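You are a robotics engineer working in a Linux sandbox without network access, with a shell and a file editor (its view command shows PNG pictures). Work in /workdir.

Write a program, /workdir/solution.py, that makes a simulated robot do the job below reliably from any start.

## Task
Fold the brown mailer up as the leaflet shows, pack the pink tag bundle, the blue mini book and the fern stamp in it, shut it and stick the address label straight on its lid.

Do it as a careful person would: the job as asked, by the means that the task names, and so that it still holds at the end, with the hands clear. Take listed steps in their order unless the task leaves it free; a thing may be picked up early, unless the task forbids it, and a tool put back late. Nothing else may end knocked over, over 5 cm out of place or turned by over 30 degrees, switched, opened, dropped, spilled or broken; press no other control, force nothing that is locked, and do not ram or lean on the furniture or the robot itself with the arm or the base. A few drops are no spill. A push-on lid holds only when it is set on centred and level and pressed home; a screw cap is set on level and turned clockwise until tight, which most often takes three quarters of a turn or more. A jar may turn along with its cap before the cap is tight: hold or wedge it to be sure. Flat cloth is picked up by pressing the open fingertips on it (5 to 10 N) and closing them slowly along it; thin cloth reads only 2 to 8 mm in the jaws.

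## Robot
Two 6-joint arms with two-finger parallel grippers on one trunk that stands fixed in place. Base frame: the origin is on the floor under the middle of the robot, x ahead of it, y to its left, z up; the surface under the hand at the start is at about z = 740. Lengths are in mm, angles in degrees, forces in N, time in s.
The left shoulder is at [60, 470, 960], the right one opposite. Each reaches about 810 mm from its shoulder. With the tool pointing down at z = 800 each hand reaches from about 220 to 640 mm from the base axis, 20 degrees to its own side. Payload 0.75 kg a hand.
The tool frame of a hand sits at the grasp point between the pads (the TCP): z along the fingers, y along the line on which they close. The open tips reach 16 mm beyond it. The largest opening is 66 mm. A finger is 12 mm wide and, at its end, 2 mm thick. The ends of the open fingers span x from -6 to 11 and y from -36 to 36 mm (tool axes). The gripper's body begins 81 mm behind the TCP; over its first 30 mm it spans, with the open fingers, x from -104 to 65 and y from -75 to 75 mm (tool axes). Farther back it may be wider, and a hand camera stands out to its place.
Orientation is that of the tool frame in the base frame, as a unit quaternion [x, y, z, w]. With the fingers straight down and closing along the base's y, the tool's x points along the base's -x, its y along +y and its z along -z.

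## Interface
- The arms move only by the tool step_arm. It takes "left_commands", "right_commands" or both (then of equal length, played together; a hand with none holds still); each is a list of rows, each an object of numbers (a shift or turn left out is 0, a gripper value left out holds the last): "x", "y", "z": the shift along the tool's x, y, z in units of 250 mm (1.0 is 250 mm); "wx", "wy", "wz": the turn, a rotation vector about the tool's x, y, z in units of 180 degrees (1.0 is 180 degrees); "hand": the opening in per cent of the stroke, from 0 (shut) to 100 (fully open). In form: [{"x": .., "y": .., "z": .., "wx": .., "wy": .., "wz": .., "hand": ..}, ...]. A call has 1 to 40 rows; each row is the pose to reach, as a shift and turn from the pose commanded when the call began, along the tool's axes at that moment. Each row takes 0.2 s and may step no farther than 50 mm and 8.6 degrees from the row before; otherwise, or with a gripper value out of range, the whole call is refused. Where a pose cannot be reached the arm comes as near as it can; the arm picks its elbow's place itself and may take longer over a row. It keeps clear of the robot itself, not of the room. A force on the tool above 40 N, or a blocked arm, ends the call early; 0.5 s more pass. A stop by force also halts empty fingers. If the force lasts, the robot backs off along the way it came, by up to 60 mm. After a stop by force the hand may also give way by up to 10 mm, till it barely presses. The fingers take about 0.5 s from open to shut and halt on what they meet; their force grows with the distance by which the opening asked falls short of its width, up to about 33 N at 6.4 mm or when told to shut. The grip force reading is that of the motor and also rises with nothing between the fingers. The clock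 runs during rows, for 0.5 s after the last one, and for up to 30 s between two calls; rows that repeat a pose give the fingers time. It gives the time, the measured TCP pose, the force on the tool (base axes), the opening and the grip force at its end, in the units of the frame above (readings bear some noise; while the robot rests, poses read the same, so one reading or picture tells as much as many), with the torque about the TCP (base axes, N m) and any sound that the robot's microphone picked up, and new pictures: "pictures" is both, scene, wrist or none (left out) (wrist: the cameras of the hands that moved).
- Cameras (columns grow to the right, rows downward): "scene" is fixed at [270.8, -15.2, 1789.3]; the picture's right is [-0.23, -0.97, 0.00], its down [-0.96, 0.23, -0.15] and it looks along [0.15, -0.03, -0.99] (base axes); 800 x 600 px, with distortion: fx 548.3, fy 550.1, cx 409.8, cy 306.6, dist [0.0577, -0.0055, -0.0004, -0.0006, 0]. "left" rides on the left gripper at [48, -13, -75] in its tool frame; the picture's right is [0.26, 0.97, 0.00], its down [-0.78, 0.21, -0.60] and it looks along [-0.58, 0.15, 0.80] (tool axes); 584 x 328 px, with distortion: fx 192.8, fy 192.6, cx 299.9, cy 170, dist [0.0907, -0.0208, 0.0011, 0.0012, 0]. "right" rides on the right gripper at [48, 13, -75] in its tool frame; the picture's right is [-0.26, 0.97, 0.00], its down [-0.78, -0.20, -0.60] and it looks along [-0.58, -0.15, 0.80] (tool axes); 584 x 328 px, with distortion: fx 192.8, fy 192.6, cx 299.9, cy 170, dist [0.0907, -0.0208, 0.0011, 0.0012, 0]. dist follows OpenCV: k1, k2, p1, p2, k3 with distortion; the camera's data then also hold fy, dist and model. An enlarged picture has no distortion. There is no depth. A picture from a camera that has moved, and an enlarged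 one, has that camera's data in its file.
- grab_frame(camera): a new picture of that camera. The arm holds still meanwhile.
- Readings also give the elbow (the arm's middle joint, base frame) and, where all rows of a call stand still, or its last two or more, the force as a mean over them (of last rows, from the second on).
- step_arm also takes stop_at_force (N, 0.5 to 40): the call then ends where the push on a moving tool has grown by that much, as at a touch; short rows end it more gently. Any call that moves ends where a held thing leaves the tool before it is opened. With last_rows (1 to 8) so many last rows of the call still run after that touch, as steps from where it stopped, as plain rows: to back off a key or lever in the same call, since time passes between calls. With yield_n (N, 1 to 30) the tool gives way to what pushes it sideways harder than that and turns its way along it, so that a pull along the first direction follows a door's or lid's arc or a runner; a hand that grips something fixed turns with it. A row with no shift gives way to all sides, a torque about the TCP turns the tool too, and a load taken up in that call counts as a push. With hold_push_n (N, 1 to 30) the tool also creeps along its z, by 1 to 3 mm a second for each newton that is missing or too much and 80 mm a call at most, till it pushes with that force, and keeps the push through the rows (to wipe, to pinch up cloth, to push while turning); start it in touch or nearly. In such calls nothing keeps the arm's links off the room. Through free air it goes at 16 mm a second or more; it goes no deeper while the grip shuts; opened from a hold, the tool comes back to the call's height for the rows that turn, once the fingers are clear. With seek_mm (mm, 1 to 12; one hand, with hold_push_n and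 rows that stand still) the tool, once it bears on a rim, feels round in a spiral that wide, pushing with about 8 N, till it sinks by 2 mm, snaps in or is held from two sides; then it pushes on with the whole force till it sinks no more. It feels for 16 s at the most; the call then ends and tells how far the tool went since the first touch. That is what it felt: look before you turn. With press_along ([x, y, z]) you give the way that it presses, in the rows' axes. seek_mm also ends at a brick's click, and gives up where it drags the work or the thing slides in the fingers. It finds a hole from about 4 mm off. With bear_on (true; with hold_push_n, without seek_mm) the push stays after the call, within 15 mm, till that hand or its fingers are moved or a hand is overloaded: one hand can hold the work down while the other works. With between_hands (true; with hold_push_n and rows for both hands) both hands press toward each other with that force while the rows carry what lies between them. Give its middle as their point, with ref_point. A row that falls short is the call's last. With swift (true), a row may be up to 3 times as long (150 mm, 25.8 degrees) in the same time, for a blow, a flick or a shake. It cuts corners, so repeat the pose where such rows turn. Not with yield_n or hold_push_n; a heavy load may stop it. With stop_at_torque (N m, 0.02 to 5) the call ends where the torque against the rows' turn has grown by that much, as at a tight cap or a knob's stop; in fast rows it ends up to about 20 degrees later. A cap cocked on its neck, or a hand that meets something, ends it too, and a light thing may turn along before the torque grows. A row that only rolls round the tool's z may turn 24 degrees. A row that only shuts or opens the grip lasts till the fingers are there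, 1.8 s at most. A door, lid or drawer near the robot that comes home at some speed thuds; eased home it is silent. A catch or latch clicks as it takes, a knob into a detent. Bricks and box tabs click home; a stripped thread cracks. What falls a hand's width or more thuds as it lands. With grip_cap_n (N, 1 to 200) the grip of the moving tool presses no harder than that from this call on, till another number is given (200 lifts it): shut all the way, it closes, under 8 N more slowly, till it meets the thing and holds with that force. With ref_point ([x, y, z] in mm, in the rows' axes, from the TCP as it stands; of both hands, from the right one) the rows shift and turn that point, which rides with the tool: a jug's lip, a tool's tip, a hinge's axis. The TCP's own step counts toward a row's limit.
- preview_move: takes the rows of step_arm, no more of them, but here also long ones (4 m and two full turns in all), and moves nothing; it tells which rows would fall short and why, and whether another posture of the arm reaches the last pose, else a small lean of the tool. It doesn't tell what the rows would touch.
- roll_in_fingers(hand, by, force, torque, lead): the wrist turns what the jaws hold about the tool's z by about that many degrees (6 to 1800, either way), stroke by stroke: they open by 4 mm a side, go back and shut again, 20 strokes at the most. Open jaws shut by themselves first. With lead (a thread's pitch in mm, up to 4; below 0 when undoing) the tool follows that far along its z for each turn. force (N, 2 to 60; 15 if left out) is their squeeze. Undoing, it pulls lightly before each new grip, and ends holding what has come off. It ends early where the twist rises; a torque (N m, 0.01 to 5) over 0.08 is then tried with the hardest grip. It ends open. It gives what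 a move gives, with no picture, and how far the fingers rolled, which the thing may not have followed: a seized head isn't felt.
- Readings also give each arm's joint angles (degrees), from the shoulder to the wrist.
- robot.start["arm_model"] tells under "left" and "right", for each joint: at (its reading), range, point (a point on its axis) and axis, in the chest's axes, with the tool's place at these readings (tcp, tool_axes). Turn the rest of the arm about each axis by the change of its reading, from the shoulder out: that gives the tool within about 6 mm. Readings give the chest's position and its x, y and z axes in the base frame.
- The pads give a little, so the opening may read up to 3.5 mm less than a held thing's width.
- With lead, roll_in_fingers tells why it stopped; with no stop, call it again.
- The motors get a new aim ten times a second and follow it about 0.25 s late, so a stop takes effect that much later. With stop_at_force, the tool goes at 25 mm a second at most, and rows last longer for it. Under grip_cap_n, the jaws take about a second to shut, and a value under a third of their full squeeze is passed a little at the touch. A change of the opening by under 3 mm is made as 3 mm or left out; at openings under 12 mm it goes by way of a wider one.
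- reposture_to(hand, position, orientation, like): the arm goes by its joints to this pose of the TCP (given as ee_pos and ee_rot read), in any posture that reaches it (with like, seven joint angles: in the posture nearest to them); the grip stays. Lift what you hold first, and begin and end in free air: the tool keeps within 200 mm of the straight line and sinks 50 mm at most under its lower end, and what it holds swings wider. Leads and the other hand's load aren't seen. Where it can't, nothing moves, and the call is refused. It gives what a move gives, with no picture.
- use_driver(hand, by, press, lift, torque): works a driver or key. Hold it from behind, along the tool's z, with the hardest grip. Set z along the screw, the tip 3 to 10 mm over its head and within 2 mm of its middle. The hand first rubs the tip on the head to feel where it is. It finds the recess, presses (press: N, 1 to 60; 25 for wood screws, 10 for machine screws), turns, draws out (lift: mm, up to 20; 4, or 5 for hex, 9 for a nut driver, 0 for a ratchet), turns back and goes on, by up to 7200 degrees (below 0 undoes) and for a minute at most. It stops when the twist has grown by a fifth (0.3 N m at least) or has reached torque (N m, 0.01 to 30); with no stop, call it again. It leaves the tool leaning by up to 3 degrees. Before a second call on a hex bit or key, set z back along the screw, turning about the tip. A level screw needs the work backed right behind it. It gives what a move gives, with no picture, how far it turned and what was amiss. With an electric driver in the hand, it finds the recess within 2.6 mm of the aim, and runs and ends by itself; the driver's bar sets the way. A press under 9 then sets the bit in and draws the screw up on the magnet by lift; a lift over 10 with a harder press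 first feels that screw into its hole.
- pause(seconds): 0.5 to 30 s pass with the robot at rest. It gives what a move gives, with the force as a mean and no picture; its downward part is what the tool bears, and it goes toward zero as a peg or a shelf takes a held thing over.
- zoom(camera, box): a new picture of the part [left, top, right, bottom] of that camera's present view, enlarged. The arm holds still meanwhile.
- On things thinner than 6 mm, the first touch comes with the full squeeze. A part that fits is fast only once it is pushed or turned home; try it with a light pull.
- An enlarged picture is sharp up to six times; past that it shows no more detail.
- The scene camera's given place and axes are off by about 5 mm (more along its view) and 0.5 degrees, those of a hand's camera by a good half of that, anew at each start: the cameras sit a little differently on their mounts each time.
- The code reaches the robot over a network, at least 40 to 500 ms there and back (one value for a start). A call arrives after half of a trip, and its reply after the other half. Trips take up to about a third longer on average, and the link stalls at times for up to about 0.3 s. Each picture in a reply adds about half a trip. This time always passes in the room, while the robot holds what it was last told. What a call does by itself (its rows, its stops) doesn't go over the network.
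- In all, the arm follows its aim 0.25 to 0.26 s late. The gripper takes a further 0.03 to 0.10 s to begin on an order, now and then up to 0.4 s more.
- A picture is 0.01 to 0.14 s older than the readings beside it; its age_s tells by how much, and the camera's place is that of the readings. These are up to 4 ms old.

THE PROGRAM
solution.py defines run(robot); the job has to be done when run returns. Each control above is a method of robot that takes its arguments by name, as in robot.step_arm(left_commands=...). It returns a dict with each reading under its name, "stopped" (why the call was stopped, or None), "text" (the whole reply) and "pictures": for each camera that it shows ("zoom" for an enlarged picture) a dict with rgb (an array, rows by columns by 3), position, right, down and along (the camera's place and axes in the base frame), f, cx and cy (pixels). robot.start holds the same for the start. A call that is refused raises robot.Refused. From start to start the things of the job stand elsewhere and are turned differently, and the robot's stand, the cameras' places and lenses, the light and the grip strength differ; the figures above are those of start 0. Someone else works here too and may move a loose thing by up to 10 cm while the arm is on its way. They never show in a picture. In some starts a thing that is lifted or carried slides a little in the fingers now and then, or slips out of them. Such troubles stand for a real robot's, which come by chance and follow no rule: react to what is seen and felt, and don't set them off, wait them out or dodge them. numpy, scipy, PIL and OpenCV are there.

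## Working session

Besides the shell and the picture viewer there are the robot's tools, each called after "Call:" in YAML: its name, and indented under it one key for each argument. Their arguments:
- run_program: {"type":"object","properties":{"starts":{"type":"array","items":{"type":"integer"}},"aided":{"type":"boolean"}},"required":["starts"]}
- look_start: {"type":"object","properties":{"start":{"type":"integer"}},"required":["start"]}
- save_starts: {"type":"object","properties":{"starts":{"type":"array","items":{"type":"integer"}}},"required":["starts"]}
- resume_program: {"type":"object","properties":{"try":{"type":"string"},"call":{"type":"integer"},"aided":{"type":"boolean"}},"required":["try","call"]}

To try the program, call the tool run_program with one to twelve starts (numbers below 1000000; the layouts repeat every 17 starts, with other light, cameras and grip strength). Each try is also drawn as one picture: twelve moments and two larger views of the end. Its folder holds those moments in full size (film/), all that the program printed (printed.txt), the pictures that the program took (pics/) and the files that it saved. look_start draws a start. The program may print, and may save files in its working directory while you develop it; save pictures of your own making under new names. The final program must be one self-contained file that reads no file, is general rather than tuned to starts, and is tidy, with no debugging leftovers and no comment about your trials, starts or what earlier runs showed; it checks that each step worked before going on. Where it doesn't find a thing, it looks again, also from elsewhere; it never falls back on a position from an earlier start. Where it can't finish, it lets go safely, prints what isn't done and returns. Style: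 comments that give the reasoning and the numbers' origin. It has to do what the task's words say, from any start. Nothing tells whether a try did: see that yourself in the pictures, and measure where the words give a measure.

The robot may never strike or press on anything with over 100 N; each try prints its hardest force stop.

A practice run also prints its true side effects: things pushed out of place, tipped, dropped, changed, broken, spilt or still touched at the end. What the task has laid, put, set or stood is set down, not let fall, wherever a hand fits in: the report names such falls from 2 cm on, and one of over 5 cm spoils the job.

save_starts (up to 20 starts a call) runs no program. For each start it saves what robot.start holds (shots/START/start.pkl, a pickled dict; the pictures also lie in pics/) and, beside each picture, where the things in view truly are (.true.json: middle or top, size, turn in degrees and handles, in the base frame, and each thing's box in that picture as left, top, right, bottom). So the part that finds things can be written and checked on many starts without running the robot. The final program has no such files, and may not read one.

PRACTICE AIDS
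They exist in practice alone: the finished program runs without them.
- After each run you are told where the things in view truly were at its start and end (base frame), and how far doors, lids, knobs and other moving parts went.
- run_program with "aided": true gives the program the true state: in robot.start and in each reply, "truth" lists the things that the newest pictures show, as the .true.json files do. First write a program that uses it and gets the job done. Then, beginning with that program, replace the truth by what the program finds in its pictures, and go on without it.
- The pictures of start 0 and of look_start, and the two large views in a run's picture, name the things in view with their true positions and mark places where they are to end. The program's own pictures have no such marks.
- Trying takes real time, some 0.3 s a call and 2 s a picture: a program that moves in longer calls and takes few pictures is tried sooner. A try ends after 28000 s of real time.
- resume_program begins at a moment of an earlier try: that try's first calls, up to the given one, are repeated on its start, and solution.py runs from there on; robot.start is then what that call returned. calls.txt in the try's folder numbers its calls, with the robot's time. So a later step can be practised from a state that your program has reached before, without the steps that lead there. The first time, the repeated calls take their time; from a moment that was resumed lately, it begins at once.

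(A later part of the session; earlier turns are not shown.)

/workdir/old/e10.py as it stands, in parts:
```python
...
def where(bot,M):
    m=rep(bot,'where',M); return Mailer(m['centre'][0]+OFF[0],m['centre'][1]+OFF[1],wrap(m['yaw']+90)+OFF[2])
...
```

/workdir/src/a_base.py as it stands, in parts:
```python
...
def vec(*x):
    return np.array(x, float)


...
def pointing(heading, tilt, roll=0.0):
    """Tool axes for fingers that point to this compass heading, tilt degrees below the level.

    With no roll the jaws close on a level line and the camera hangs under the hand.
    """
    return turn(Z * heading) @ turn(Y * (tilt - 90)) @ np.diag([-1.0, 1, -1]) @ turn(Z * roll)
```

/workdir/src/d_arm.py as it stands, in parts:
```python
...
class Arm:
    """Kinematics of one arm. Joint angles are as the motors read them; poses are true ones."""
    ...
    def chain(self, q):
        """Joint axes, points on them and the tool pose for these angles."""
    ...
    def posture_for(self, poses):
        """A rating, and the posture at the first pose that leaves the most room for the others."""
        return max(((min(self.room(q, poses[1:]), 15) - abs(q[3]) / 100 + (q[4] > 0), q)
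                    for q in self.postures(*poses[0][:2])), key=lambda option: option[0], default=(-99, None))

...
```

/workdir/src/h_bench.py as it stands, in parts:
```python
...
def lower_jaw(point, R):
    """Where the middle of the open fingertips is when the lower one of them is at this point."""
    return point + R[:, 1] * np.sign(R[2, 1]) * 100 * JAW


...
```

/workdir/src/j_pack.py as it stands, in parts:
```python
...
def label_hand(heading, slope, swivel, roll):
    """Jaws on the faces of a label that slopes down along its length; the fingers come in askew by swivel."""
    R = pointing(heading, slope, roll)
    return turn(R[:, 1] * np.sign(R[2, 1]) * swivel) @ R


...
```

```bash
cd /workdir; cat dev.py mock.py mk.sh p.sh g.py v.py k.py ed.py x1.py
```

```text
# ---- dev helpers
import pickle,base64,os,io,traceback,time,sys
np.set_printoptions(precision=1, suppress=True, linewidth=220)
PEEK=True; STATE=None; TRUTH=True; STOP_AT=None; MOCKED=False; CAP=6
class Spy:
    def __init__(s,r): s.r=r; s.start=r.start; s.Refused=r.Refused; s.n=0; s.truth={}; s.t=0; s.pics=[]; s.count=0; s.all=[]
    def __getattr__(s,name):
        f=getattr(s.r,name)
        def g(**k):
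            r=f(**k); s.n+=1; s.t=r.get('t',s.t)
            if name in('zoom','grab_frame'): s.truth.update({t['name']:t for t in r.get('truth') or []}); s.pics.append(s.n)
            for p in r.get('pictures',{}).values(): p['idx']=s.count; s.count+=1
            for l in r['text'].split('\n'):
                if name in('step_arm','reposture_to') and not l.startswith(('t:','left_','right_','chest','left joints','right joints','taken','stops so far','stopped in')) and l and not MOCKED: print('  NOTE',s.n,l[:200])
            return r
        return g
def part_name(t):
    w=t['name'].split()[2:]; s={'left':' L','right':' R'}.get(w[0],''); w=' '.join(w[1:] if s else w)
    return {'front wall':'front','back wall':'back','tuck flap':'flap','lid wing':'wing','outer wall':'outer','wall top':'top','inner wall':'inner'}.get(w,w)+s
def centre_of(n):
    o=np.array(PANELS[n][3],float); return (o.min(0)+o.max(0))/2
def true_state(T,guess):
    m=T.get('brown mailer')
    if m is None: return None,set()
    parts={part_name(t):t for t in T.values() if 'now' in t and t['name'].startswith('brown')}
    M=Mailer(m['centre'][0],m['centre'][1],wrap(m['yaw']+90),{**guess,**{n:t['now'] for n,t in parts.items()}})
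    free=set()
    for n in parts:
        p=PANELS[n][0]
        while p!='bottom': free.add(p); p=PANELS[p][0]
    free=sorted(free-set(parts))
    if free:
        from scipy.optimize import least_squares
        f=lambda x:np.concatenate([M.copy(dict(zip(free,x))).point(n,*centre_of(n))-vec(*t['centre']) for n,t in parts.items()]+[0.02*(x-[M.folds[n] for n in free])])
        M.folds.update(zip(free,least_squares(f,[M.folds[n] for n in free]).x))
    M.tilt=m.get('tilt',0)
    return M,set(parts)|set(free)
def mine(b,p):
    c,off=b.OFF; return turn(Z*off[2])@(vec(*p)-c)+c+vec(off[0],off[1],0)
def short(M,known=NAMES,skip=True):
    return ' '.join('%s=%.0f%s'%(n.replace('front','F').replace('back','B').replace('ear','e').replace('inner','i').replace('outer','o').replace('top','t').replace('wing','w').replace(' ',''),M.folds[n],'?'*(n not in known)) for n in NAMES if abs(M.folds[n])>1.5)+' @%.0f,%.0f,%.1f'%(M.x,M.y,M.yaw)
def caller():
    f=sys._getframe(1); out=[]
    while f:
        n=f.f_code.co_name
        if n not in('track','look','<lambda>','until','run','real_run','wrapped','<module>','<listcomp>','<genexpr>') and n in globals() or n in('moved','hold','clamp','steady','slide'): out.append(n)
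        f=f.f_back
    return '<'.join(out[:3])
def record(b,kind,shots,**more):
    if MOCKED: return
    d=dict(kind=kind,shots=[(s.idx,s.arm and s.arm.side,s.arm and s.q) for s in shots],scene_error=b.scene_error,
           arms={a.side:dict(offsets=a.offsets,mount=a.mount,q=a.q,duty=b.duty[a],width=a.width) for a in b.arms},truth=dict(b.link.truth),OFF=getattr(b,'OFF',None),**more)
    with open('look_%04d.pkl'%b.link.n,'wb') as f: pickle.dump(d,f)
real_shot=Shot.__init__; TAKEN=[]
def shot_init(s,picture,arm=None):
    real_shot(s,picture,arm); s.idx=picture.get('idx'); TAKEN.append((s.idx,arm and arm.side,arm and arm.q))
Shot.__init__=shot_init
def plain(M): return M and (M.x,M.y,M.yaw,dict(M.folds))
real_shots=Bench.shots
def spy_shots(b,points):
    b.link.truth.clear(); b.taken=real_shots(b,points); return b.taken
Bench.shots=spy_shots
real_track=globals().get('track')
def track(b,mailer,loose):
    if MOCKED: b.shots(mailer.outline()); return mailer
    t0=time.process_time(); seen=None
    if real_track:
        try: seen=real_track(b,mailer,loose)
        except Failed as e:
            print('  track failed',e)
            if not TRUTH: record(b,'track',b.taken,prior=plain(mailer),loose=loose,true=None,known=set(),where=caller()); raise
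    else: b.shots(mailer.outline())
    shots=b.taken; pics=list(b.link.pics); dt=time.process_time()-t0
    T,known=true_state(b.link.truth,(seen or mailer).folds)
    if TRUTH and (T is None or set(loose[:4])-known):
        for c in('scene','left','right'): b.link.grab_frame(camera=c)
        T,known=true_state(b.link.truth,(seen or mailer).folds)
    b.link.pics=pics; tilt=0
    if T and hasattr(b,'OFF'): tilt=T.tilt; T=Mailer(*mine(b,(T.x,T.y,0))[:2],T.yaw+b.OFF[1][2],T.folds)
    record(b,'track',shots,prior=plain(mailer),loose=loose,true=plain(T),known=known,where=caller(),seen=plain(seen))
    line='%d %ds %s: %s'%(b.link.n,b.link.t,caller(),short(T,known) if T else short(seen or mailer))+(' tilt %d'%tilt if tilt else '')
    if T and seen:
        bad={n:round(seen.folds[n]-T.folds[n]) for n in known if abs(seen.folds[n]-T.folds[n])>(4 if n[:3] not in('top','inn') else 15)}
        line+=' | err %.1f %.1f %.1f %s'%(seen.x-T.x,seen.y-T.y,seen.yaw-T.yaw,bad or '')
    print(line)
    return (T or seen or mailer) if TRUTH else seen
def true_thing(b,name,size):
    t=b.link.truth.get(name)
    if t: return Thing(mine(b,t['centre']),t['yaw']+b.OFF[1][2]+90*(t['size'][1]>t['size'][0]),size)
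def wrap_finder(fname,tname,size):
    real=globals().get(fname)
    def wrapped(b,*a):
        name=tname(*a); b.link.truth.clear(); n0=len(TAKEN); seen=None; arm=a[0] if a and isinstance(a[0],Arm) else None
        if real and not MOCKED:
            try: seen=real(b,*a)
            except Failed as e:
                print('  %s failed'%fname,e)
                if not TRUTH: raise
        elif arm: close_up(b,arm,a[-1].corners(25))
        else:
            for h in b.arms: b.watch(h)
            shoot(b)
        T=hasattr(b,'OFF') and true_thing(b,name,size(*a))
        if not T and TRUTH:
            for c in('scene','left','right'): b.link.grab_frame(camera=c)
            T=true_thing(b,name,size(*a))
        if not MOCKED:
            with open('look_%04d.pkl'%b.link.n,'wb') as f: pickle.dump(dict(kind=fname,name=name,shots=TAKEN[n0:],scene_error=b.scene_error,arm=arm and arm.side,arms={h.side:dict(offsets=h.offsets,mount=h.mount,q=h.q) for h in b.arms},truth=dict(b.link.truth),OFF=getattr(b,'OFF',None),mailer=plain(b.mailer)),f)
            print(b.link.n,fname,name,T and (T.centre.round(),round(T.yaw)),seen and (('err',seen.centre-T.centre,round(wrap(seen.yaw-T.yaw,180),1)) if T else (seen.centre.round(),round(seen.yaw))))
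        if not TRUTH: return seen
        T=T or seen or (a[-1] if arm else None)
        if not T: raise Failed('no truth for '+name)
        if name=='address label':
            T.yaw=wrap(T.yaw,180); b.things['label']=T; b.things['feeder']=Thing(T.at(38,0,-37),T.yaw,FEEDER_SIZE)
        else: b.things[name]=T
        return T
    globals()[fname]=wrapped
wrap_finder('find_item',lambda n:n,lambda n:ITEMS[n]); wrap_finder('check_item',lambda a,n,t:n,lambda a,n,t:ITEMS[n])
wrap_finder('find_label',lambda:'address label',lambda:LABEL_SIZE); wrap_finder('check_label',lambda a,t:'address label',lambda a,t:LABEL_SIZE)
if 'label_in_hand' not in globals():
    def label_in_hand(b,arm,R):
        b.link.truth.clear(); tip=arm.pose()[0]; pts=np.array([tip+vec(u,v,w) for u in(-20,90) for v in(-45,45) for w in(-70,10)])
        shots=[close_up(b,a,pts) for a in(None,*b.arms)]; record(b,'label',shots,mailer=plain(b.mailer)); MOCKED or print('label in hand',b.link.truth.get('address label'),tip)
        return np.zeros(3),0
real_measure=measure_robot
def measure_robot(b):
    if MOCKED:
        b.link.grab_frame(camera='scene'); b.mailer=true_state(b.link.truth,{})[0]; park(b,*b.arms)
    else: real_measure(b)
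    T=true_state(b.link.truth,{})[0]
    if T: b.OFF=vec(T.x,T.y,0),vec(b.mailer.x-T.x,b.mailer.y-T.y,b.mailer.yaw-T.yaw)
    MOCKED or print('survey',short(b.mailer),T and b.OFF[1],b.left.offsets,b.right.offsets)
class Pk(pickle.Pickler):
    def persistent_id(s,o): return o.__name__ if isinstance(o,type) and o.__module__==Arm.__module__ else None
class Unpk(pickle.Unpickler):
    def persistent_load(s,n): return globals()[n]
def save(b):
    if MOCKED: return
    d={k:v for k,v in b.__dict__.items() if k not in('link','reply','taken','cameras')}
    cams={a:{**s.__dict__,'tint':None,'given':{**s.given.__dict__,'rgb':s.given.rgb.shape}} for a,s in b.cameras.items()}
    with open('ck_%04d.pkl'%b.link.n,'wb') as f: Pk(f).dump((d,cams,b.link.n))
real_until=Bench.until
def until(b,done,step,*a,**k):
    if STATE and b.mailer and b.mailer.folds['back ear L']>60 and {'raise_front','raise_back','bend_back'}&set(step.__code__.co_names): return
    if STATE and b.mailer and b.mailer.folds['outer L']>30 and 'step' in step.__code__.co_freevars: return
    def logged():
        if b.mailer: save(b)
        if STOP_AT and STOP_AT(b): end(); raise SystemExit
        try: step()
        except Failed:
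            print('  FAILED at',b.link.n,'>'.join('%s:%d'%(f.name,f.lineno) for f in traceback.extract_tb(sys.exc_info()[2])[1:] if f.name!='<lambda>'))
            if MOCKED: raise SystemExit
            raise
    if a and CAP: a=(min(a[0],CAP),)
    return real_until(b,done,logged,*a,**k)
Bench.until=until
def peek(b,tag):
    if MOCKED: return
    b.link.truth.clear(); pics=list(b.link.pics)
    for c in('scene','left','right'): b.link.grab_frame(camera=c)
    T,known=true_state(b.link.truth,{})
    if T: print('  %d peek %s'%(b.link.n,tag),short(Mailer(*mine(b,(T.x,T.y,0))[:2],T.yaw+b.OFF[1][2],T.folds),known),'tilt',T.tilt)
real_wait=Robot.wait
def wait(b,seconds):
    real_wait(b,seconds)
    if PEEK and seconds>10 and sys._getframe(1).f_code.co_name!='fold_front_ear': peek(b,'dwell')
Robot.wait=wait
real_move=Robot.move
def move(b,paths,*a,**k):
    try: return real_move(b,paths,*a,**k)
    finally:
        if not MOCKED and b.mailer:
            f=sys._getframe(1)
            if PEEK and f.f_code.co_name=='roll_strip' and k.get('step')==2: peek(b,'iron %s'%[round(x) for x in next(iter(paths)).miss()])
            with open('trace.txt','a') as o: o.write('%d %s:%d '%(b.link.n,f.f_code.co_name,f.f_lineno)+' | '.join('%s tip %s miss %s F %s w %.1f'%(h.side[0],b.mailer.local(h.pose()[0]).round(),h.miss()@b.mailer.R,(h.force@b.mailer.R).round(),h.width) for h in paths)+'\n')
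Robot.move=move
real_grip=Bench.grip
def grip(b,arm,force):
    real_grip(b,arm,force)
    if MOCKED: arm.width=next((s[1] for n,s in ITEMS.items() if n not in b.packed),0) if force==8 else 2.2
    else: print('  %d grip %.1f miss %s'%(b.link.n,arm.width,arm.miss()))
Bench.grip=grip
real_init=Bench.__init__
def init(b,link):
    if STATE is None: return real_init(b,link)
    d,cams,n=Unpk(io.BytesIO(base64.b64decode(STATE))).load(); b.__dict__.update(d); b.link=link; link.n=n; b.reply=link.start; b.cameras={}
    for a,s in cams.items():
        v=object.__new__(View); v.__dict__.update(s['given']); v.rgb=np.zeros(v.rgb,np.uint8); c=b.cameras[a]=object.__new__(Shot); c.__dict__.update(s); c.given=v
Bench.__init__=init
def end(): print("\n"*(0 if MOCKED else 4000))
real_run=run
def run(robot):
    try: real_run(Spy(robot))
    except SystemExit: return
    except Exception: print('CRASH',traceback.format_exc()[-900:])
    end()
"""kinematic stand-in: python3 mock.py start  (runs solution.py; checks row limits, reach; renders a crude picture)"""
import sys,pickle,json,copy,numpy as np,cv2
G={'__name__':'__main__'}; exec(compile(open('solution.py').read(),'solution.py','exec'),G); globals().update({k:v for k,v in G.items() if k[0]!='_'})
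class Refused(Exception): pass
G['STIFFNESS']*=1e6; G['MOCKED']=True
def hand_pts(w):
    P=[]
    for z in (-81,-111): P+=[(x,y,z) for x in(-22,22) for y in(-75,-37,0,37,75)]+[(x,y,z) for x in(-104,-60,65) for y in(-28,28)]
    P+=[(x,y,-200) for x in(-35,35) for y in(-35,35)]
    for sg in(1,-1): P+=[(x,sg*(w/2+y),z) for x,y,z in((-17,25,-46),(36,25,-46),(-10,14,-15),(22,14,-15))]
    return np.array(P,float)
WARN={}
def warn(k,v,n):
    if k not in WARN or n>WARN[k]+3: print('MOCK call',n,G['caller'](),k,v)
    WARN[k]=n
class Mock:
    Refused=Refused
    def __init__(s,k):
        s.start=pickle.load(open(f'shots/{k}/start.pkl','rb')); T=json.load(open(f'shots/{k}/pics/000_scene.true.json'))
        if isinstance(T,dict): T=[v for v in T.values() if isinstance(v,list)][0]
        for c in('left','right'): T+=json.load(open(f'shots/{k}/pics/000_{c}.true.json'))['things']
        s.start['truth']=s.truth=T; s.things={t['name']:t for t in T}; s.t=0; s.n=0; s.n0=0
        s.arms={h:Arm(h,s.start) for h in('left','right')}; s.mount={}
        for h,a in s.arms.items():
            a.w=66; p=s.start['pictures'][h]; tcp,R=a.tool
            s.mount[h]=(R.T@(p['position']-tcp),R.T@np.column_stack([p['right'],p['down'],p['along']])); a.aim=a.q
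    def adopt(s,bot,more):
        for a in bot.arms:
            b=s.arms[a.side]; b.q=a.q.copy(); b.told=a.told; b.aim=b.solve(a.told[0]+a.told[1]@TIP,a.told[1],a.q)
        s.n0=bot.link.n
        if 'M' in more: s.M=more['M']
    def pic(s,c):
        p=dict(s.start['pictures'][c])
        if c!='scene':
            a=s.arms[c]; tcp,R=a.chain(a.q)[2:]; p['position']=tcp+R@s.mount[c][0]; p['right'],p['down'],p['along']=(R@s.mount[c][1]).T
        return p
    def reply(s,cams=()):
        r={'t':round(s.t,1),'stopped':None,'text':'t: 0','pictures':{c:s.pic(c) for c in cams},'truth':s.truth}; s.n+=1
        for h,a in s.arms.items():
            p,R=a.chain(a.q)[2:]
            r.update({h+'_ee_pos':p,h+'_ee_rot':Rot.from_matrix(R).as_quat(),h+'_joint angles':np.insert(a.q,2,0),h+'_gripper_width':a.w,h+'_contact_force':[0,0,0],h+'_grasp_force':0,h+'_mean force':[0,0,0]})
        return r
    def land(s,a,p,R,like):
        q=a.solve(p+R@TIP,R,like)
        if q is None or a.margin(q)<-3: raise Refused('unreachable %s %s'%(a.side,p))
        if np.abs(q-a.aim).max()>25 and like is a.aim: print('MOCK: joint jump',a.side,(q-a.aim).round())
        P=p+hand_pts(a.w)@R.T; n=s.n+s.n0+1
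        if abs(q[4])<9: warn(a.side+' singular',q.round(),n)
        if a.margin(q)<4: warn(a.side+' limit',q.round(),n)
        m=(P[:,0]<190)&(P[:,2]<840)
        if m.any(): warn(a.side+' platform',P[m][0].round(),n)
        if P[:-16,2].min()<762: warn(a.side+' low',P[P[:,2].argmin()].round(),n)
        a.P=P
        lab=s.things.get('address label')
        if lab:
            L=Thing(lab['centre'],wrap(lab['yaw']+90,180),LABEL_SIZE); F=Thing(L.at(38,0),L.yaw,FEEDER_SIZE); Q=np.vstack([P,p+R@TIP]); Q=Q[Q[:,2]<820]
            if len(Q) and F.gap(Q)<5: warn(a.side+' feeder',round(F.gap(Q)),n)
        for nm in ITEMS:
            t=s.things.get(nm); Q=np.vstack([P]+[p+R@(TIP+sg*a.w/2*Y) for sg in(1,-1)]); Q=Q[Q[:,2]<762]
            if t and len(Q) and s.floor(a)<20 and Thing(t['centre'],t['yaw'],t['size']).gap(Q)<8: warn(a.side+' '+nm,round(Thing(t['centre'],t['yaw'],t['size']).gap(Q)),n)
        for o in s.arms.values():
            if o is not a and hasattr(o,'P') and np.linalg.norm(P[:,None]-o.P,axis=2).min()<13: warn('hands near',np.linalg.norm(P[:,None]-o.P,axis=2).min().round(),n)
        d=q-a.aim; a.way=np.where(abs(d)>1e-3,np.sign(d),a.way); a.aim=q; a.told=(p,R); sag,band=a.lag(q); a.q=np.clip(a.q,q+sag-band,q+sag+band)
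    def floor(s,a):
        f=sys._getframe()
        while f:
            n=f.f_code.co_name
            if n=='pack': return f.f_locals['thing'].size[1]
            if n in('fold_wing','roll_strip'): return 9
            f=f.f_back
        return 2.2
    def step_arm(s,pictures=None,**k):
        for h,a in s.arms.items():
            rows=k.get(h+'_commands')
            if not rows: continue
            assert 1<=len(rows)<=40; p0,R0=a.told
            for r in rows:
                p=p0+R0@vec(r['x'],r['y'],r['z'])*250; R=R0@turn(vec(r['wx'],r['wy'],r['wz'])*180)
                if np.linalg.norm(p-a.told[0])>50 or np.linalg.norm(turn_of(R@a.told[1].T))>8.6: raise Refused('row too long %s %s'%(p-a.told[0],turn_of(R@a.told[1].T)))
                s.land(a,p,R,a.aim); a.w=max(r['hand']*.66,s.floor(a))
            n=len(rows)
        s.t+=0.2*n+0.7
        s.pinches=getattr(s,'pinches',0)+(k.get('grip_cap_n')==30)
        if k.get('grip_cap_n')==30 and s.pinches%3==0: return {**s.reply(),'text':'heard: click, click'}
        return s.reply([h for h in s.arms if k.get(h+'_commands')]*(pictures in('wrist','both'))+['scene']*(pictures in('scene','both')))
    def reposture_to(s,hand,position,orientation,like):
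        s.land(s.arms[hand],vec(*position),Rot.from_quat(orientation).as_matrix(),np.array(like)[JOINTS]); s.t+=2.5; return s.reply()
    def pause(s,seconds): s.t+=seconds; return s.reply()
    def preview_move(s,**k): return {'text':'ok'}
    def grab_frame(s,camera): s.n+=1; return {'text':'','pictures':{camera:s.pic(camera)},'truth':s.truth}
    def zoom(s,camera,box): s.n+=1; return {'text':'','pictures':{'zoom':s.pic(camera)},'truth':s.truth}
if __name__=='__main__':
    for k in sys.argv[1:]:
        m=Mock(int(k)); G['MOCK']=m; import os; os.makedirs('/tmp/mock',exist_ok=True); os.chdir('/tmp/mock'); G['run'](m); os.chdir('/workdir'); print('start',k,'t',round(m.t),'calls',m.n)
# sh mk.sh [extra.py|-] [run call]
cat src/*.py dev.py > solution.py
if [ -n "$1" ] && [ "$1" != - ]; then cat $1 >> solution.py; fi
if [ -n "$2" ]; then f=$(ls runs/$2*/ck_$(printf %04d $3).pkl | tail -1); echo "STATE='$(base64 -w0 $f)'" >> solution.py; echo $f; fi
python3 -m py_compile solution.py
d=$(ls -d runs/${1}* | tail -1); echo $d; grep -v '^$' $d/printed.txt | cut -c1-${2:-260}
# usage: g.py run pattern cols scale [start [end [step]]]
import sys,glob
from util import *
run=sorted(glob.glob('runs/'+(sys.argv[1] if sys.argv[1]!='last' else '')+'*'))[-1]
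fs=sorted(glob.glob(f'{run}/pics/{sys.argv[2]}.png'))
a=[int(x) for x in sys.argv[5:]]+[None]*3
fs=fs[a[0]:a[1]:a[2]]
print(run,len(fs))
grid(fs,int(sys.argv[3]),'view/g.png',float(sys.argv[4]))
import glob,pickle,json,sys,time,os
exec(''.join(open(f).read() for f in sorted(glob.glob('src/*.py'))))
from util import grid,loadpic
np.set_printoptions(precision=1,suppress=True,linewidth=200)
class Run:
    def __init__(s,name):
        s.dir=glob.glob('runs/'+name)[0]; s.k=int(s.dir.split('start')[1]); s.looks=sorted(glob.glob(s.dir+'/look_*.pkl'))
        s.files=sorted(glob.glob(s.dir+'/pics/*.png'),key=lambda f:(int(f.split('/')[-1].split('_')[0]),f))
        st=pickle.load(open(f'shots/{s.k%17}/start.pkl','rb'))
        if os.path.exists(f'shots/{s.k}/start.pkl'): st=pickle.load(open(f'shots/{s.k}/start.pkl','rb'))
        s.start=st; s.arms={h:Arm(h,st) for h in('left','right')}; d=pickle.load(open(s.looks[-1],'rb')); s.se=d['scene_error']; s.OFF=d['OFF']
        for h,a in s.arms.items(): a.offsets,a.mount=d['arms'][h]['offsets'],d['arms'][h]['mount']
    def shot(s,name,side=None,q=None):
        p=loadpic((s.files[name][:-4]) if isinstance(name,int) else s.dir+'/pics/'+name)
        if side is None and isinstance(name,str) and name.split('_')[1] in s.arms: side=name.split('_')[1]
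        if not side: return Shot(p)
        a=s.arms[side]
        if q is None:
            p0=s.start['pictures'][side]; tcp,R=a.tool; off=R.T@(p0['position']-tcp); Q=R.T@np.column_stack([p0['right'],p0['down'],p0['along']])
            R=Rot.from_matrix(np.column_stack([p['right'],p['down'],p['along']])@Q.T).as_matrix(); o=a.offsets; a.offsets=o*0
            q=max(a.postures(p['position']-R@off+R@TIP,R),key=lambda q:q[4]); a.offsets=o
        a.q=q; return Shot(p,a)
def draw(view,M,scale=1,extra=()):
    im=cv2.resize(view.rgb[:,:,::-1],None,fx=scale,fy=scale,interpolation=cv2.INTER_CUBIC).copy()
    for Mk,c in ([(M,(0,255,255))] if isinstance(M,Mailer) else M):
        fr=Mk.frames(); P=rim_points(fr,view.eye,np.arange(len(RIM_PANEL)))[0]; first,s=Mk.hits(view.eye,P)
        for p in view.pixel(P[(s>0.985)&((P-view.eye)@view.R[:,2]>10)]): cv2.circle(im,tuple(int(x) for x in (p+.5)*scale),1,c,-1)
    for P in extra: cv2.circle(im,tuple(int(x) for x in (view.pixel(P)+.5)*scale),3,(0,0,255),1)
    return im
exec(open('t5.py').read().split("if __name__")[0])
np.set_printoptions(precision=0,suppress=True,linewidth=200)
st=pickle.load(open('shots/16/start.pkl','rb')); L,Rr=Arm('left',st),Arm('right',st)
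def hand_cloud(w):
    P={}
    g=lambda *r:np.stack(np.meshgrid(*[np.linspace(a,b,max(2,int((b-a)/9)+1)) for a,b in r]),-1).reshape(-1,3)
    P['rail']=g((-22,22),(-75,75),(-111,-81)); P['knob']=np.vstack([g((-104,-50),(-25,25),(-111,-81)),g((-50,0),(-12,12),(-111,-81))])
    P['cam']=g((22,65),(-35,35),(-111,-70)); P['base']=g((-35,35),(-38,38),(-230,-111))
    F=[]
    for sg in(1,-1):
        for d in range(24,98,6):
            e=min(d,62); F+=[(x,sg*(w/2+y),16-d) for x in np.linspace(-4-.21*e,8+.4*e,4) for y in(.087*d,min(23,2+.47*e))]
    P['finger']=np.array(F); return P
EDT={}
for i,n in enumerate(NAMES): EDT[n]=cv2.distanceTransform((FLAT!=i).astype(np.uint8),cv2.DIST_L2,5)/2
def clear(tip,R,opening,M,skip=(),lim=10):
    out={}; Rs,ts=M.frames()
    for part,P in hand_cloud(opening*.66).items():
        W=tip+(P-TIP)@R.T
        for i,n in enumerate(NAMES):
            if part=='finger' and n in skip: continue
            l=(W-ts[i])@Rs[i]; d=np.hypot(EDT[n][flat_cell(l[:,0],l[:,1])],np.maximum(0,abs(l[:,2]-1.5)-1.5)).min()
            if d<lim: out[part+'>'+n]=round(d)
        d=np.hypot(np.maximum(0,W[:,0]-185),np.maximum(0,W[:,2]-833)).min()
        if d<15: out[part+'>platform']=round(d)
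    return out
def follow(arm,poses):
    res=[]
    for q in arm.postures(*poses[0][:2]):
        qs=[q]
        for p in poses[1:]:
            q=arm.solve(p[0],p[1],q)
            if q is None: break
            qs.append(q)
        else:
            qs=np.array(qs); res.append('margin %.0f j5 %.0f..%.0f j4 %.0f..%.0f j6 %.0f..%.0f elbow %.0f'%(min(map(arm.margin,qs)),qs[:,4].min(),qs[:,4].max(),qs[:,3].min(),qs[:,3].max(),qs[:,5].min(),qs[:,5].max(),qs[:,2].min()))
    return res
_HC={}
def fast(tip,R,opening,fr,names,skip=()):
    """least clearance of the hand (fingers ignored for panels in skip) -> (value, what)"""
    if opening not in _HC:
        H=hand_cloud(opening*.66); _HC[opening]=(np.vstack(list(H.values()))-TIP,np.concatenate([[k]*len(v) for k,v in H.items()]))
    P,lab=_HC[opening]; W=tip+P@R.T; best=(99,'')
    for n in names:
        i=NAMES.index(n); l=(W-fr[1][i])@fr[0][i]; d=np.hypot(EDT[n][flat_cell(l[:,0],l[:,1])],np.maximum(0,abs(l[:,2]-1.5)-1.5))
        if n in skip: d=np.where(lab=='finger',d*4,d)
        j=d.argmin(); best=min(best,(d[j],lab[j]+'>'+n))
    d=np.hypot(np.maximum(0,W[:,0]-185),np.maximum(0,W[:,2]-833))-12; best=min(best,(d.min(),'platform'))
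    d=W[:,2]-743; best=min(best,(d.min(),'table'))
    return best
def sub(f,a,b):
    f='src/'+f+'.py' if '.' not in f else f
    s=open(f).read(); assert s.count(a)==1,(f,a,s.count(a)); open(f,'w').write(s.replace(a,b))
real_swing=Robot.swing
def swing(s,arm,tip,R,later=()):
    rating,q=arm.posture_for([(tip,R),*later])
    if rating<3:
        print('rating',round(rating,1),arm.side,caller(),short(s.mailer) if s.mailer else '')
        if rating<0:
          for q in arm.postures(tip,R):
            print('  from',q.round())
            for k in range(len(later)):
                r=arm.room(q,later[:k+1]); qq=q
                for p in later[:k+1]:
                    for part in (.25,.5,.75,1):
                        a,Ra=arm.pose(qq); qq2=arm.solve(a+(p[0]-a)*part,turn(turn_of(p[1]@Ra.T)*part)@Ra,qq)
                        if qq2 is None: break
                        qq=qq2
                print('    ',k,round(r),qq.round())
    return real_swing(s,arm,tip,R,later)
Robot.swing=swing
real_slide=Bench.slide
def slide(s,g):
    print('slide',caller(),g.x,g.y); real_slide(s,g)
Bench.slide=slide
real_plan=Robot.plan
def plan(s,*a):
    try: return real_plan(s,*a)
    except Failed as e: print(e); raise
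Robot.plan=plan
real_curl=curl_strip
def curl_strip(b,arm):
    real_curl(b,arm); b.mailer.folds['front']=84 if arm.sign>0 else 91; b.mailer.folds['back']=82 if arm.sign>0 else 92
```

```bash
cd /workdir; grep -h "NOTE" runs/060_start2/printed.txt | cut -c1-300 | head -20; grep -h "NOTE" runs/0[3-5]*/printed.txt | sed 's/NOTE [0-9]*//; s/[0-9.-]\+/N/g' | cut -c1-200 | sort | uniq -c | sort -rn | head -30
```

```text
  NOTE 581 heard: click, click
  NOTE 676 heard: click, click
  NOTE 878 right hand out of reach, approached as far as the arm can: row 4 (row 4: the arm would meet the robot's body; short by 18.0 mm and 0.0 degrees)
  NOTE 879 right hand out of reach, approached as far as the arm can: row 2 (row 2: the arm would meet the robot's body; short by 5.0 mm and 0.0 degrees)
     84    stops so far: N, the hardest at N N
     29    left hand out of reach, approached as far as the arm can: row N (row N: the arm would meet the other arm; short by N mm and N degrees)
     20    right hand out of reach, approached as far as the arm can: row N (row N: the arm would meet the robot's body; short by N mm and N degrees)
      6    stopped in row N (left hand): the force on the tool passed its limit at N N (the readings are from after the stop); the commanded pose is now the measured one
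      4  stopped in row N (left hand): the held thing left the tool; the commanded pose is now the measured one
      4  right hand out of reach, approached as far as the arm can: row N (row N: the arm would meet the robot's body; short by N mm and N degrees)
      4    left hand out of reach, approached as far as the arm can: row N (row N: the arm would meet the robot's body; short by N mm and N degrees)
      3  heard: click, click
      2  stops so far: N, the hardest at N N
      2  stopped in row N (left hand): the force on the tool passed its limit at N N (the readings are from after the stop); the commanded pose is now the measured one
      1  left hand out of reach, approached as far as the arm can: row N (row N: the arm would meet the robot's body; short by N mm and N degrees)
      1    right hand out of reach, approached as far as the arm can: row N (row N: joint N at its end (N is at the shoulder); short by N mm and N degrees)
```

```bash
cd /workdir; sh p.sh 060 220 | grep -v 'moved<' | tail -60; df -h . | tail -1; du -sh runs
```

```text
runs/060_start2
535 find_item pink tag bundle (array([432., 332., 748.]), -90) None
536 find_item blue mini book (array([543., 329., 748.]), 68) None
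537 find_item fern stamp (array([334., 391., 748.]), -90) None
538 find_label address label (array([ 378., -334.,  815.]), -19) None
552 1022s stand<build_side<fold_box: F=87 B=86 lid=-3 FeL=88 BeL=87? oL=48 iL=22 FeR=86? BeR=86 @306,15,-1.8
  569 peek iron [0, -1, 4] F=86 B=86 lid=-4 FeL=112 BeL=106 oL=92 tL=66 iL=35 FeR=86 BeR=86 @306,14,-1.8 tilt 0
575 1060s roll_strip<build_side<fold_box: F=86 B=84 FeL=90 BeL=90 oL=90 tL=68 iL=51 FeR=86 BeR=86? @306,14,-1.8
  NOTE 581 heard: click, click
583 1069s roll_strip<build_side<fold_box: F=87 B=87 FeL=90 BeL=90 oL=90 tL=82 iL=99 FeR=85 BeR=86? @307,16,-1.8
593 1085s build_side<fold_box: F=88 B=88 lid=-2 FeL=90 BeL=90 oL=90 tL=81 iL=98 FeR=85? BeR=86? @328,81,-0.8
633 1134s hook<build_side<fold_box: F=89 B=88 FeL=90 BeL=90 oL=90 tL=81 iL=98 FeR=85? BeR=86? iR=16 @327,82,-0.8
655 1175s curl_strip<build_side<fold_box: F=88 B=88 FeL=90 BeL=90 oL=90 tL=81 iL=98 FeR=86 BeR=86 oR=42 tR=5? iR=20? @326,80,-0.8
  663 peek iron [0, -1, 4] F=88 B=89 lid=-2 FeL=90 BeL=90 oL=90 tL=81 iL=98 FeR=90 BeR=90 oR=90 tR=63 iR=23 @326,81,-0.8 tilt 0
669 1200s roll_strip<build_side<fold_box: F=88 B=88 FeL=90? BeL=90? oL=90 tL=81 iL=98 FeR=90 BeR=90 oR=90 tR=80 iR=36 @326,81,-0.8
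  NOTE 676 heard: click, click
678 1210s roll_strip<build_side<fold_box: F=89 B=89 FeL=90 BeL=90? oL=87 tL=78 iL=98 FeR=90 BeR=90 oR=90 tR=81 iR=100 @328,76,-0.8
688 1226s build_side<fold_box: F=89 B=89 FeL=90? BeL=90? oL=90 tL=81 iL=98? FeR=90 BeR=90 oR=90 tR=81 iR=98 @369,-23,0.2
689 find_item pink tag bundle (array([432., 332., 748.]), -90) None
692 check_item pink tag bundle (array([432., 332., 748.]), -90) None
  699 grip 49.7 miss [ 0.  -0.9  0.9]
702 1244s pack: F=90 B=89 FeL=90 BeL=90 oL=90 tL=81 iL=98 FeR=90? BeR=90? oR=90? tR=81? iR=98? @369,-23,0.2
715 1263s pack: F=91 B=89 FeL=90 BeL=90? oL=90 tL=81 iL=98 FeR=90 BeR=90? oR=90 tR=81 iR=98 @369,-24,0.2
716 find_item blue mini book (array([543., 329., 748.]), 68) None
719 check_item blue mini book (array([543., 329., 748.]), 68) None
  722 grip 53.5 miss [-1.4  0.7 -2.1]
725 1278s pack: F=89 B=89 FeL=90 BeL=90 oL=90 tL=81 iL=98 FeR=90? BeR=90? oR=90? tR=81? iR=98? @369,-24,0.2
738 1297s pack: F=91 B=89 FeL=90 BeL=90? oL=90 tL=81 iL=98 FeR=90 BeR=90? oR=90 tR=81 iR=98 @369,-24,0.2
739 find_item fern stamp (array([334., 391., 748.]), -90) None
742 check_item fern stamp (array([334., 391., 748.]), -90) None
  750 grip 39.4 miss [-0.3 -1.6  0.5]
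753 1316s pack: F=89 B=89 FeL=90 BeL=90 oL=90 tL=81 iL=98 FeR=90? BeR=90? oR=90? tR=81? iR=98? @369,-24,0.2
764 1333s pack: F=91 B=89 FeL=90 BeL=90? oL=90 tL=81 iL=98 FeR=90 BeR=90? oR=90 tR=81 iR=98 @369,-24,0.2
  770 grip 2.3 miss [-1.3 -0.9 -1.7]
793 1372s fold_flap<shut_box: F=89 B=89 flap=60? FeL=90 BeL=90? oL=90 tL=81 iL=98 FeR=90 BeR=90 oR=90 tR=81 iR=98 @369,-24,-0.8
811 1405s fold_wing<shut_box: F=89 B=89 flap=60? FeL=90 BeL=90? wL=100? oL=89 tL=81 iL=98 FeR=90 BeR=90 oR=90 tR=81 iR=98 @369,-25,-0.8
  816 grip 2.3 miss [0.6 0.4 0.9]
837 1455s fold_wing<shut_box: F=90 B=89 flap=60? FeL=90 BeL=90 wL=100 oL=90 tL=81 iL=98 FeR=90 BeR=90? wR=100? oR=90 tR=81 iR=98 @370,-24,-0.8
845 1465s shut_box: F=91 B=89 lid=-6 flap=60? FeL=90 BeL=90? wL=100 oL=90 tL=81 iL=98 FeR=90 BeR=90? wR=100 oR=90 tR=81 iR=98 @369,-24,-0.8
861 1493s shut_lid<shut_box: F=89 B=90 lid=63 flap=106 FeL=90 BeL=90? wL=100 oL=90 tL=81 iL=98 FeR=90? BeR=90? wR=100 oR=90 tR=81 iR=98? @372,-23,0.2
875 1512s shut_lid<shut_box: F=89 B=91 lid=92 flap=88 FeL=90 BeL=90? wL=100 oL=90 tL=81 iL=98 FeR=90 BeR=90? wR=100 oR=90 tR=81 iR=98 @372,-23,0.2
876 find_label address label (array([ 378., -334.,  815.]), -19) None
  NOTE 878 right hand out of reach, approached as far as the arm can: row 4 (row 4: the arm would meet the robot's body; short by 18.0 mm and 0.0 degrees)
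  NOTE 879 right hand out of reach, approached as far as the arm can: row 2 (row 2: the arm would meet the robot's body; short by 5.0 mm and 0.0 degrees)
881 check_label address label (array([ 378., -334.,  815.]), -19) None
  887 grip 0.0 miss [-2.9 -8.  36.7]
890 1534s stick_label: F=89 B=91 lid=92 flap=88 FeL=90 BeL=90? wL=100 oL=90 tL=81 iL=98 FeR=90 BeR=90? wR=100 oR=90 tR=81 iR=98 @372,-23,0.2
label in hand {'name': 'address label', 'centre': [378.0, -333.0, 815.0], 'size': [60.0, 90.0, 0.0], 'yaw': -109.0, 'tilt': 0, 'foot_top_z': [814.0, 816.0]} [356.5 -45.2 918.3]
932 1593s smooth_label: F=89 B=91 lid=92 flap=88 FeL=90 BeL=90? wL=100 oL=90 tL=81 iL=98 FeR=90 BeR=90? wR=100 oR=90 tR=81 iR=98 @372,-23,0.2
The mailer is folded, packed, shut and labelled.
/dev/vda        252G  2.0G   80G   3% /
478M	runs
```

```bash
cd /workdir; grep -H "^survey" runs/*/printed.txt | sed 's/runs\///; s/\/printed.txt//' | awk -F: '{split($1,a,"_"); if(!(a[2] in s)){s[a[2]]=1; print}}' | cut -c1-200; cat > t60.py <<'E'
exec(open('v.py').read())
import re
HAND = np.array([(x, y, z) for x in (-22, 22) for y in np.linspace(-75, 75, 11) for z in (-81, -111)] + [(x, y, z) for x in (-104, -60, 65) for y in (-28, 28) for z in (-81, -111)] + [(x, y, z) for x in (-38, 38) for y in (-38,38) for z in range(-120, -251, -20)])
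def head(a,q):
    _,_,p,R=a.chain(q); b=(p+HAND@R.T)[:,[0,2]]-(185,833)
    return np.where(b.max(1)>0,np.hypot(*np.maximum(b,0).T),b.max(1)).min()
st=pickle.load(open('shots/16/start.pkl','rb')); L,Rr=Arm('left',st),Arm('right',st)
seen=set()
for f in sorted(glob.glob('runs/*/printed.txt')):
    k=f.split('start')[1].split('/')[0]
    for l in open(f):
        if l.startswith('survey') and k not in seen and l.count('[')==3:
            seen.add(k); o=[np.array(x.split(),float) for x in re.findall(r'\[([^\]]*)\]',l)]
            L.offsets,Rr.offsets=o[1:]
            R=pointing(0,77,-90); tip=lower_jaw(vec(412-134-15,20,745),R); q=L.posture_for([(tip,R)])[1]
            R2=label_hand(0,30,35,90); t2=vec(322,-355,815); q2=Rr.posture_for([(t2,R2)])[1]
            print(k,'front',round(head(L,q+L.offsets)),round(head(L,q)),L.chain(q)[2]-L.chain(q+L.offsets)[2],'label',q2 is not None and (round(head(Rr,q2+Rr.offsets)),round(head(Rr,q2)),Rr.chain(q2)[2]-Rr.chain(q2+Rr.offsets)[2],q2.round()))
E
python3 t60.py
```

```text
048_start0:survey  @316,-25,-23.1 [ 3.3  0.8 -0.1] [ 0.1  0.1  0.1  0.7 -1.6 -1.7] [-1.3 -0.2  0.   3.7  0.   2.3]
048_start11:survey  @287,-7,-0.8 [-2.   1.2  0.2] [ 1.5  0.5 -0.5 -3.4  0.1 -0.9] [-0.1  0.   0.3  0.2 -0.   2.4]
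048_start9:survey  @357,-118,-23.8 [-8.6  0.3  0.2] [ 0.7 -0.   0.3 -1.6  1.7 -3.3] [ 1.3  0.3 -0.3 -3.1  2.1 -3.7]
049_start4:survey  @298,-64,12.3 [-2.7 -1.4 -0.7] [ 1.6  0.3 -0.5 -2.  -1.   0.6] [-2.3 -0.2  0.2  4.4  2.5 -0.9]
050_start2:survey  @287,16,3.2 [-1.1 -1.2  0.2] [-1.6  0.   0.1  4.4  0.3 -1.5] [-0.   0.1  0.   0.7 -0.1 -1.3]
050_start7:survey  @312,-18,22.3 [ 1.1 -1.3 -0.7] [ 0.6  0.   0.  -0.2 -1.6  4.4] [-0.7 -0.1  0.2  1.1  0.  -0.9]
051_start13:survey  @315,-12,-21.9 [0.6 0.4 0.1] [-0.4 -0.1  0.4  0.9 -0.7  1.2] [ 0.7  0.2 -0.2 -1.5 -0.7  0.3]
051_start6:survey  @311,67,4.9 [-6.5 -1.4 -0.1] [ 0.5  0.2 -0.1 -0.6  1.6  2.7] [-0.1  0.3 -0.2  0.3  2.1 -0.3]
0 front 15 18 [ 4.  -5.6  2.1] label (-1, -5, array([-10.3,  15.6,   1.9]), array([ -4.,  31., 168., 136.,  79., -87.]))
11 front 15 19 [2.6 5.  0.4] label (-1, 2, array([1.4, 0.8, 0.3]), array([ -5.,  31., 167., 139.,  79., -87.]))
9 front 15 16 [0.8 5.8 0.2] label (-1, 5, array([  9.7, -14.2,   5.5]), array([ -7.,  30., 168., -38., -81.,  99.]))
4 front 15 22 [ 5.6 10.7 -0.8] label (-1, -11, array([-16.6,  20.5,  -5.2]), array([ -3.,  31., 167., 135.,  77., -84.]))
2 front 15 9 [-1.5 -3.9  3.3] label (-1, -1, array([-0.9,  2. ,  1.2]), array([ -6.,  31., 168., 139.,  79., -83.]))
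7 front 15 18 [ 2.9  7.8 -0.3] label (-1, -2, array([-2.4,  6. ,  0.5]), array([ -5.,  31., 167., 138.,  79., -84.]))
13 front 15 14 [ 0.5 -5.6  1.6] label (-1, 0, array([ 2. , -7.4, -2.5]), array([ -6.,  30., 168., -39., -79.,  95.]))
6 front 15 18 [ 3.7 -3.8  1.3] label (-1, -5, array([-4.7,  0.7, -5.1]), array([ -5.,  30., 168., 139.,  77., -84.]))
```

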